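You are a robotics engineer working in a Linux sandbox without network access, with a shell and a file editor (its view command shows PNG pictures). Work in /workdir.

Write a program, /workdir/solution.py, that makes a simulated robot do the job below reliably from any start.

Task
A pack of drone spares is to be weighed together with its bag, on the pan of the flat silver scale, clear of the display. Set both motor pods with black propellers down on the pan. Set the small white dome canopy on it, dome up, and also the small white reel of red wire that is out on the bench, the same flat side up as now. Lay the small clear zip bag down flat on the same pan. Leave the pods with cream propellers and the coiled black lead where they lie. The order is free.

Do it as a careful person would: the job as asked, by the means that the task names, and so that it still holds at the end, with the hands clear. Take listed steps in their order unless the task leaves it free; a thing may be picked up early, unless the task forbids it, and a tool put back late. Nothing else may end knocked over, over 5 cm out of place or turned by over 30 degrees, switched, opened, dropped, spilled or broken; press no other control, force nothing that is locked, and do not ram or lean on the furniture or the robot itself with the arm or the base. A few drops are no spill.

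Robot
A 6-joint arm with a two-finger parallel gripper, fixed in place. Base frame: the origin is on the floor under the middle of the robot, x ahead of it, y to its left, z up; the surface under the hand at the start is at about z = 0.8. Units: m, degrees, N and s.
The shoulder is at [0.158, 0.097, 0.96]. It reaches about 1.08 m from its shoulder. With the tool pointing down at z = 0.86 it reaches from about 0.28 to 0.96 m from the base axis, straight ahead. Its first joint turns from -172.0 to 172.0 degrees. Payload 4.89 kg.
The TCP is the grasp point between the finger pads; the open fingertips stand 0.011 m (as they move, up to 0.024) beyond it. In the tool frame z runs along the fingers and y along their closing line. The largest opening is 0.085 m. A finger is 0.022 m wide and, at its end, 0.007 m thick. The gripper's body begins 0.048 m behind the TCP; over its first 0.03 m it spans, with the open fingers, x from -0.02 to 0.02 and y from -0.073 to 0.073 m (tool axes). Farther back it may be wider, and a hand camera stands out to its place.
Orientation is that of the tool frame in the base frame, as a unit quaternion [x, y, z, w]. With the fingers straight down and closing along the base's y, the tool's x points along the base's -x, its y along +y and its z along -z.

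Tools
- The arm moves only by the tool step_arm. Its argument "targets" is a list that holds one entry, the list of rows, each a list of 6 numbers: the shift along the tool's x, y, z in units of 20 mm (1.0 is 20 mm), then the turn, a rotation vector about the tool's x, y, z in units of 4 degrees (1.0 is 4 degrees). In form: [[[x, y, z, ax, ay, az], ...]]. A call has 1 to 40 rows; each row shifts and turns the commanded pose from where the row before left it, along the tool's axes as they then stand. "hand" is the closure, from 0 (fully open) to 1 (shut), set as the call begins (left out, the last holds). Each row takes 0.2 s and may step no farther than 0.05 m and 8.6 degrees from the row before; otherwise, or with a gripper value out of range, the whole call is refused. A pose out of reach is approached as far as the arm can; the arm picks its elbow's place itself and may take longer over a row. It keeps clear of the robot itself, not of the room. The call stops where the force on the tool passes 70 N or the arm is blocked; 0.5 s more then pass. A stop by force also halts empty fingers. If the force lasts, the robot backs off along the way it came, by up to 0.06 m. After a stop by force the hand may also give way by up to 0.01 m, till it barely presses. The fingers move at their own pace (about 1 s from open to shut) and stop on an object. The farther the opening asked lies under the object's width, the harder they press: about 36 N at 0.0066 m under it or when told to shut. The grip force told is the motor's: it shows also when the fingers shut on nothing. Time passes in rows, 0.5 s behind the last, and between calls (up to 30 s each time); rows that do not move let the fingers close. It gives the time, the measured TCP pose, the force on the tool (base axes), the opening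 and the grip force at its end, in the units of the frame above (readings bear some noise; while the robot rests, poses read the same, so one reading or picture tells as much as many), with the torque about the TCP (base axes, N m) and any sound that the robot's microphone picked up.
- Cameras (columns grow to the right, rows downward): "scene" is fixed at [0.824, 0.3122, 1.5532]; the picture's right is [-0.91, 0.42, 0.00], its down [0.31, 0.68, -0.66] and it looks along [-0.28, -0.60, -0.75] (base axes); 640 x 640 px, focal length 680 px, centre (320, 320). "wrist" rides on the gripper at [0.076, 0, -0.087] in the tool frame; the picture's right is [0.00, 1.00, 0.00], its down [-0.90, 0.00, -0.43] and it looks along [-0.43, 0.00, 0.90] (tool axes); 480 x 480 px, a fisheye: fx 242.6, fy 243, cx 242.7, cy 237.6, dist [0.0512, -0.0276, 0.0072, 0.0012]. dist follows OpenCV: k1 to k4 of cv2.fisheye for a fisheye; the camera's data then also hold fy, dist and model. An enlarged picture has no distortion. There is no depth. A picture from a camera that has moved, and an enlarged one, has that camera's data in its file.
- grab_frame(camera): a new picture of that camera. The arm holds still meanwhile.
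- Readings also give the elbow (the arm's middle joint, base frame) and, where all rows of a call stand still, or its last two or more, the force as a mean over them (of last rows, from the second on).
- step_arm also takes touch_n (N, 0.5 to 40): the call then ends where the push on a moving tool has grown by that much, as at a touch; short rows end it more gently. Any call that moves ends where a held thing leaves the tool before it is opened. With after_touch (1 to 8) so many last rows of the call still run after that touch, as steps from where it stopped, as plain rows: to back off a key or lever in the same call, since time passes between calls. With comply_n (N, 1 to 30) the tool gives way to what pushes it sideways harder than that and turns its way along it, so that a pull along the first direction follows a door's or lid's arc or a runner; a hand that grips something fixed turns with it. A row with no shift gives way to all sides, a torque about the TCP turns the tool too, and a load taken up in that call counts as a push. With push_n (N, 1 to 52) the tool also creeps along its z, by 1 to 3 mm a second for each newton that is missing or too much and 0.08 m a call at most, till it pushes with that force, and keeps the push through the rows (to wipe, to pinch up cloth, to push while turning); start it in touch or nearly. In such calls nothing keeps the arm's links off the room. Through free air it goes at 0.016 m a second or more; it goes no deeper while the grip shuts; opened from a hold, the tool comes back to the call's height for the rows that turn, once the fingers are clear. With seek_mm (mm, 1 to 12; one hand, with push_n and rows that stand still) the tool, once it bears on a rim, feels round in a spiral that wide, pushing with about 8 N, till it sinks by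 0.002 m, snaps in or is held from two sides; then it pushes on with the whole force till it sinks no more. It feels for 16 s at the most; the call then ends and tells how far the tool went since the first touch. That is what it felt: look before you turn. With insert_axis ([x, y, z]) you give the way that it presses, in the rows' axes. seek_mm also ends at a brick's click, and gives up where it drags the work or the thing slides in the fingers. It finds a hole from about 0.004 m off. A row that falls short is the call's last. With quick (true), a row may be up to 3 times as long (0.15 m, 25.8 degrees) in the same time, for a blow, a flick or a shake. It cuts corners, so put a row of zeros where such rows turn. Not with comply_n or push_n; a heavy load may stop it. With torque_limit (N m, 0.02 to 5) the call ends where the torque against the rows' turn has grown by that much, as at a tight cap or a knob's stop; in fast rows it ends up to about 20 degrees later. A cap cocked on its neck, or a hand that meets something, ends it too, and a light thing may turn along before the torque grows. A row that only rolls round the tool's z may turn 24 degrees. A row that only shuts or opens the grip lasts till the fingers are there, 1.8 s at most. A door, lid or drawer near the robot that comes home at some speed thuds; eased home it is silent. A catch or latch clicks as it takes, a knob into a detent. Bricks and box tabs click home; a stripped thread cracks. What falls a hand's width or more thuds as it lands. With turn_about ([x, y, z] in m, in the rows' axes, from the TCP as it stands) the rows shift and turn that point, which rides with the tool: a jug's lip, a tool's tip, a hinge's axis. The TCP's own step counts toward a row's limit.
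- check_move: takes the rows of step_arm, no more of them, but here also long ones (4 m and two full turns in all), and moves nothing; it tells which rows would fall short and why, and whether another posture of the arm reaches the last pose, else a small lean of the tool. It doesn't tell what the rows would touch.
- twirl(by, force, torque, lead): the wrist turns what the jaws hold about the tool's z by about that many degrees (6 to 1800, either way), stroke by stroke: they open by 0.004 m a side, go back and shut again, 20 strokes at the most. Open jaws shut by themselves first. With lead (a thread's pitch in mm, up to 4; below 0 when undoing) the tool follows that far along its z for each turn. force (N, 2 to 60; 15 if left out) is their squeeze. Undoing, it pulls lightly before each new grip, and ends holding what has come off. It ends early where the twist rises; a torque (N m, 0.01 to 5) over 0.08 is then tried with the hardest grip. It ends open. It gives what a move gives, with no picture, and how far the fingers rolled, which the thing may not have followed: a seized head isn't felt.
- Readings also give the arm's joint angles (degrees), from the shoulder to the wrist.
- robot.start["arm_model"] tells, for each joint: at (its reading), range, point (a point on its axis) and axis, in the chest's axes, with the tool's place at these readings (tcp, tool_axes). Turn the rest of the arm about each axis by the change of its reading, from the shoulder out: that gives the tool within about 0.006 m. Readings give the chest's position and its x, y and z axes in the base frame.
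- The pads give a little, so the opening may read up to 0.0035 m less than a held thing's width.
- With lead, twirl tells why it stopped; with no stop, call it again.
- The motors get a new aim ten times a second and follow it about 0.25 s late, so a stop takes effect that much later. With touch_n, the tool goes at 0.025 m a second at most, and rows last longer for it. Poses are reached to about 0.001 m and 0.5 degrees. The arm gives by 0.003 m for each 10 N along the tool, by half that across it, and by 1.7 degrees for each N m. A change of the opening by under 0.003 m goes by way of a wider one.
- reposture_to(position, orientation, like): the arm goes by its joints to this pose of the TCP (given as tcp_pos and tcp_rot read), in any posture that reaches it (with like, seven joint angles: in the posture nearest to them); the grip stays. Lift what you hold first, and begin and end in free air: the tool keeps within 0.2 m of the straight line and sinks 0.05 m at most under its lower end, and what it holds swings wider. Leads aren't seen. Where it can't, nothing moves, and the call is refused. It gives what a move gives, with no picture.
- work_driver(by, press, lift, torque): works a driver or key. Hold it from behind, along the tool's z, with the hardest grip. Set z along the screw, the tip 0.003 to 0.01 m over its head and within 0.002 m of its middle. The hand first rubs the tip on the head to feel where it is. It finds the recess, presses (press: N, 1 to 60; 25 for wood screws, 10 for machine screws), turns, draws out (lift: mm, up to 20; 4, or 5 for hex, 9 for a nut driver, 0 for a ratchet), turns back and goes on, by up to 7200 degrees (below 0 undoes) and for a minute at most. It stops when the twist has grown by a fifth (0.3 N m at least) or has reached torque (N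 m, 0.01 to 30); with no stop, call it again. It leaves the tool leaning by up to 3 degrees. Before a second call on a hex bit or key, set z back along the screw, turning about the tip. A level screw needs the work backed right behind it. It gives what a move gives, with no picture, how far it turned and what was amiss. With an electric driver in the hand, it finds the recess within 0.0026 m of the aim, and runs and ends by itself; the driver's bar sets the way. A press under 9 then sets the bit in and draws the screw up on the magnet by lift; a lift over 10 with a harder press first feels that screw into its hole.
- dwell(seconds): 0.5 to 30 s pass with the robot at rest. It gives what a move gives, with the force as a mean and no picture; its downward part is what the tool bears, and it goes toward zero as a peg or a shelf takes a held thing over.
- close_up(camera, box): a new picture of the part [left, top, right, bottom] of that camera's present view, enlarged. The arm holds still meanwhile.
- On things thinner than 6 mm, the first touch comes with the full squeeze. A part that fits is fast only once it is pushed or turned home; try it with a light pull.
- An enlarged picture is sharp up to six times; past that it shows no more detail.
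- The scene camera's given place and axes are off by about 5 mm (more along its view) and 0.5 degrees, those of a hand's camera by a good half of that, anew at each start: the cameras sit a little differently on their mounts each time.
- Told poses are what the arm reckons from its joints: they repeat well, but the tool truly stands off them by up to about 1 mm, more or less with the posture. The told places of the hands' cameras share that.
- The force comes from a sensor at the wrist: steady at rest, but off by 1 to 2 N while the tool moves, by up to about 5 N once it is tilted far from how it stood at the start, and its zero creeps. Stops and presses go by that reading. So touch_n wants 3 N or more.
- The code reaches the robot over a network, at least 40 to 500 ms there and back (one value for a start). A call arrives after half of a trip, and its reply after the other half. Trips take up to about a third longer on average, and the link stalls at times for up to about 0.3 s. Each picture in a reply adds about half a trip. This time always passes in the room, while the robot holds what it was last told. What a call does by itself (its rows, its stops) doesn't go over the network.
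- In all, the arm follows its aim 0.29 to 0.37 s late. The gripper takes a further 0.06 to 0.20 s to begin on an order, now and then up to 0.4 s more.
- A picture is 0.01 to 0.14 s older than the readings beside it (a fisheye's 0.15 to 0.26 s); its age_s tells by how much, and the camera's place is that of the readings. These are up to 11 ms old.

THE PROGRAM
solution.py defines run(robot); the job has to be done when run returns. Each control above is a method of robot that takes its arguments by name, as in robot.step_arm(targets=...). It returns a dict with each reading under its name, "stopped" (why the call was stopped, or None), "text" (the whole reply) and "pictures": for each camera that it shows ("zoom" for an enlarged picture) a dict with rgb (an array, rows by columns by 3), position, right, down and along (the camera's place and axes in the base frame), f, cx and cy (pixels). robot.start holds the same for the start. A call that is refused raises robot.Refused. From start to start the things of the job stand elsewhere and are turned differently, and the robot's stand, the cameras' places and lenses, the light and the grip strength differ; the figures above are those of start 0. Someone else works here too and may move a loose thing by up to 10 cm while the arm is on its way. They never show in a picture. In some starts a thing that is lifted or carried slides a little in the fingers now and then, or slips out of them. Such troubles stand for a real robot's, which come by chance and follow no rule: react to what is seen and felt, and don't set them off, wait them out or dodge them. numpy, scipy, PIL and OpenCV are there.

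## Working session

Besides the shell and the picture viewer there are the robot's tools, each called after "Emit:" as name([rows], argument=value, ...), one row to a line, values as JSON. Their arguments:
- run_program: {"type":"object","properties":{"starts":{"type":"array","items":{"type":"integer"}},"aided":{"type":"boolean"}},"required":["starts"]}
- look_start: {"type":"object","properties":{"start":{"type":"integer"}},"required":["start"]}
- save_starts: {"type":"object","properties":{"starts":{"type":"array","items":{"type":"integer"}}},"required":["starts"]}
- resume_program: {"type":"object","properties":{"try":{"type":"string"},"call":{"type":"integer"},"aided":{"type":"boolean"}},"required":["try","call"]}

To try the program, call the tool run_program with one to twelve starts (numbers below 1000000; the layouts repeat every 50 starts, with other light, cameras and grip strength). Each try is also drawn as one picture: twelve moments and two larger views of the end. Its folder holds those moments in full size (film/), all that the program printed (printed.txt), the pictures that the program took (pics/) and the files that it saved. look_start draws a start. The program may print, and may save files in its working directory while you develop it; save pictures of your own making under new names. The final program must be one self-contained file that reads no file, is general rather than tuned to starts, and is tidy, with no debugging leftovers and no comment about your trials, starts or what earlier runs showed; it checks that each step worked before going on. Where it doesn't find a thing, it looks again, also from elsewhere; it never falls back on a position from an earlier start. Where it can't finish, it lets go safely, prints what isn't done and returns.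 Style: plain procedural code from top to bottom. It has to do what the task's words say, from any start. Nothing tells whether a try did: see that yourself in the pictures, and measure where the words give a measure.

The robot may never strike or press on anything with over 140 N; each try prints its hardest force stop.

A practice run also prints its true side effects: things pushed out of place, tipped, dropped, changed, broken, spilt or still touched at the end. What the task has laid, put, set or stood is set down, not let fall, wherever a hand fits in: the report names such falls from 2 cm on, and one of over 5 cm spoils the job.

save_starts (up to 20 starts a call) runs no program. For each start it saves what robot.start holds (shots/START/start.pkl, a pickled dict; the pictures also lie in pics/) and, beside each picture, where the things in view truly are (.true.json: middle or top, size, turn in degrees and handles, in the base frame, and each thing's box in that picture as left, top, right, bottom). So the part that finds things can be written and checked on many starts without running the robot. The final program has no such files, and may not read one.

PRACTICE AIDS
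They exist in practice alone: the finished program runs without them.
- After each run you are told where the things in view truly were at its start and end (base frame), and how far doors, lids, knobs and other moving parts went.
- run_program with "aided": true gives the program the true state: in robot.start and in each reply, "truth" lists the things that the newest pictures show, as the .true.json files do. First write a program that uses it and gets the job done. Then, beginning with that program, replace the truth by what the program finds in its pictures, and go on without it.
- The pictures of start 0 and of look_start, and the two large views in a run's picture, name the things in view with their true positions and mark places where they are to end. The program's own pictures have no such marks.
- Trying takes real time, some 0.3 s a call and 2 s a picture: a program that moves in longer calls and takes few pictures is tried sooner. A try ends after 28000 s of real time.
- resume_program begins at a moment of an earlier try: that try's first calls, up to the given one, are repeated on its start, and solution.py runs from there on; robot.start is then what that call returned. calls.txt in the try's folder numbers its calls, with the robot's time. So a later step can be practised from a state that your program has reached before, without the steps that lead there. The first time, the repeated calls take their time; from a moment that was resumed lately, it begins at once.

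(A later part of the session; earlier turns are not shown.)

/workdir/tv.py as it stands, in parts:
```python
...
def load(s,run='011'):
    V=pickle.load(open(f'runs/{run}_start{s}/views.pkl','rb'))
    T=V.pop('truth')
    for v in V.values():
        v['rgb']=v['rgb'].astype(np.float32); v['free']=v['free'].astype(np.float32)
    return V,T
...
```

```bash
cd /workdir; python3 - <<'EOF'
import glob, json, cv2, numpy as np
fs = sorted(glob.glob('runs/028_start44/pics/*_zoom.png'))
sel = [f for f in fs if 112 <= int(f.split('/')[-1][:3]) <= 160]
ims=[]
for f in sel[:18]:
    im = cv2.resize(cv2.imread(f),(240,240)); j=json.load(open(f[:-3]+'json'))
    p=np.array(j['position']); a=np.array(j['along'])
    cv2.putText(im,'%s %.2f %.2f'%(f.split('/')[-1][:3],p[0],p[1]),(3,14),0,0.45,(0,255,255),1)
    ims.append(im)
while len(ims)%6: ims.append(np.zeros_like(ims[0]))
cv2.imwrite('chk44.png',np.vstack([np.hstack(ims[i:i+6]) for i in range(0,len(ims),6)]))
EOF
cat runs/035_start44/calls.txt | tail -12
```

```text
111 186.1 s close_up
112 188.4 s step_arm
113 188.6 s close_up
114 192.4 s step_arm
115 192.5 s close_up
116 194.3 s step_arm
117 195.9 s step_arm
118 201.3 s step_arm
119 202.3 s step_arm
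120 203.4 s step_arm
121 205.4 s step_arm
122 207.4 s step_arm
```

View /workdir/chk44.png

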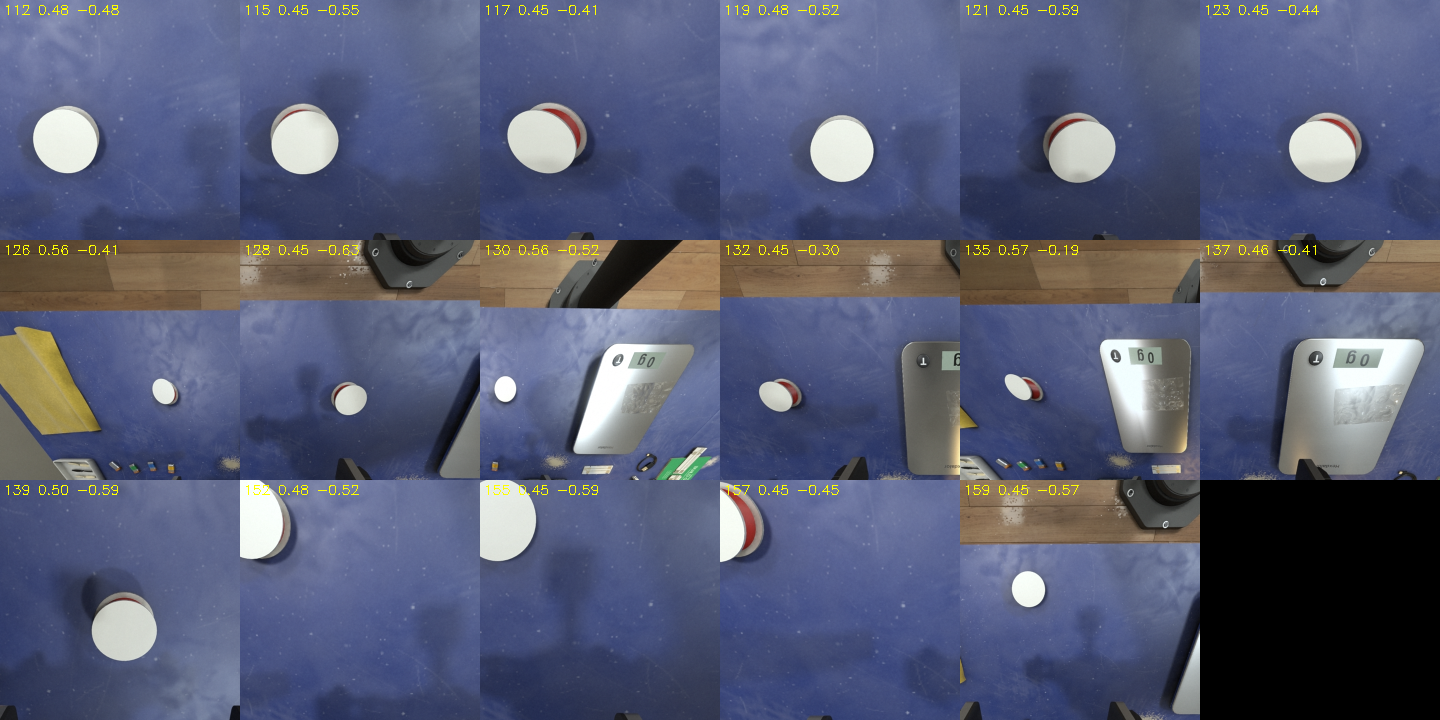

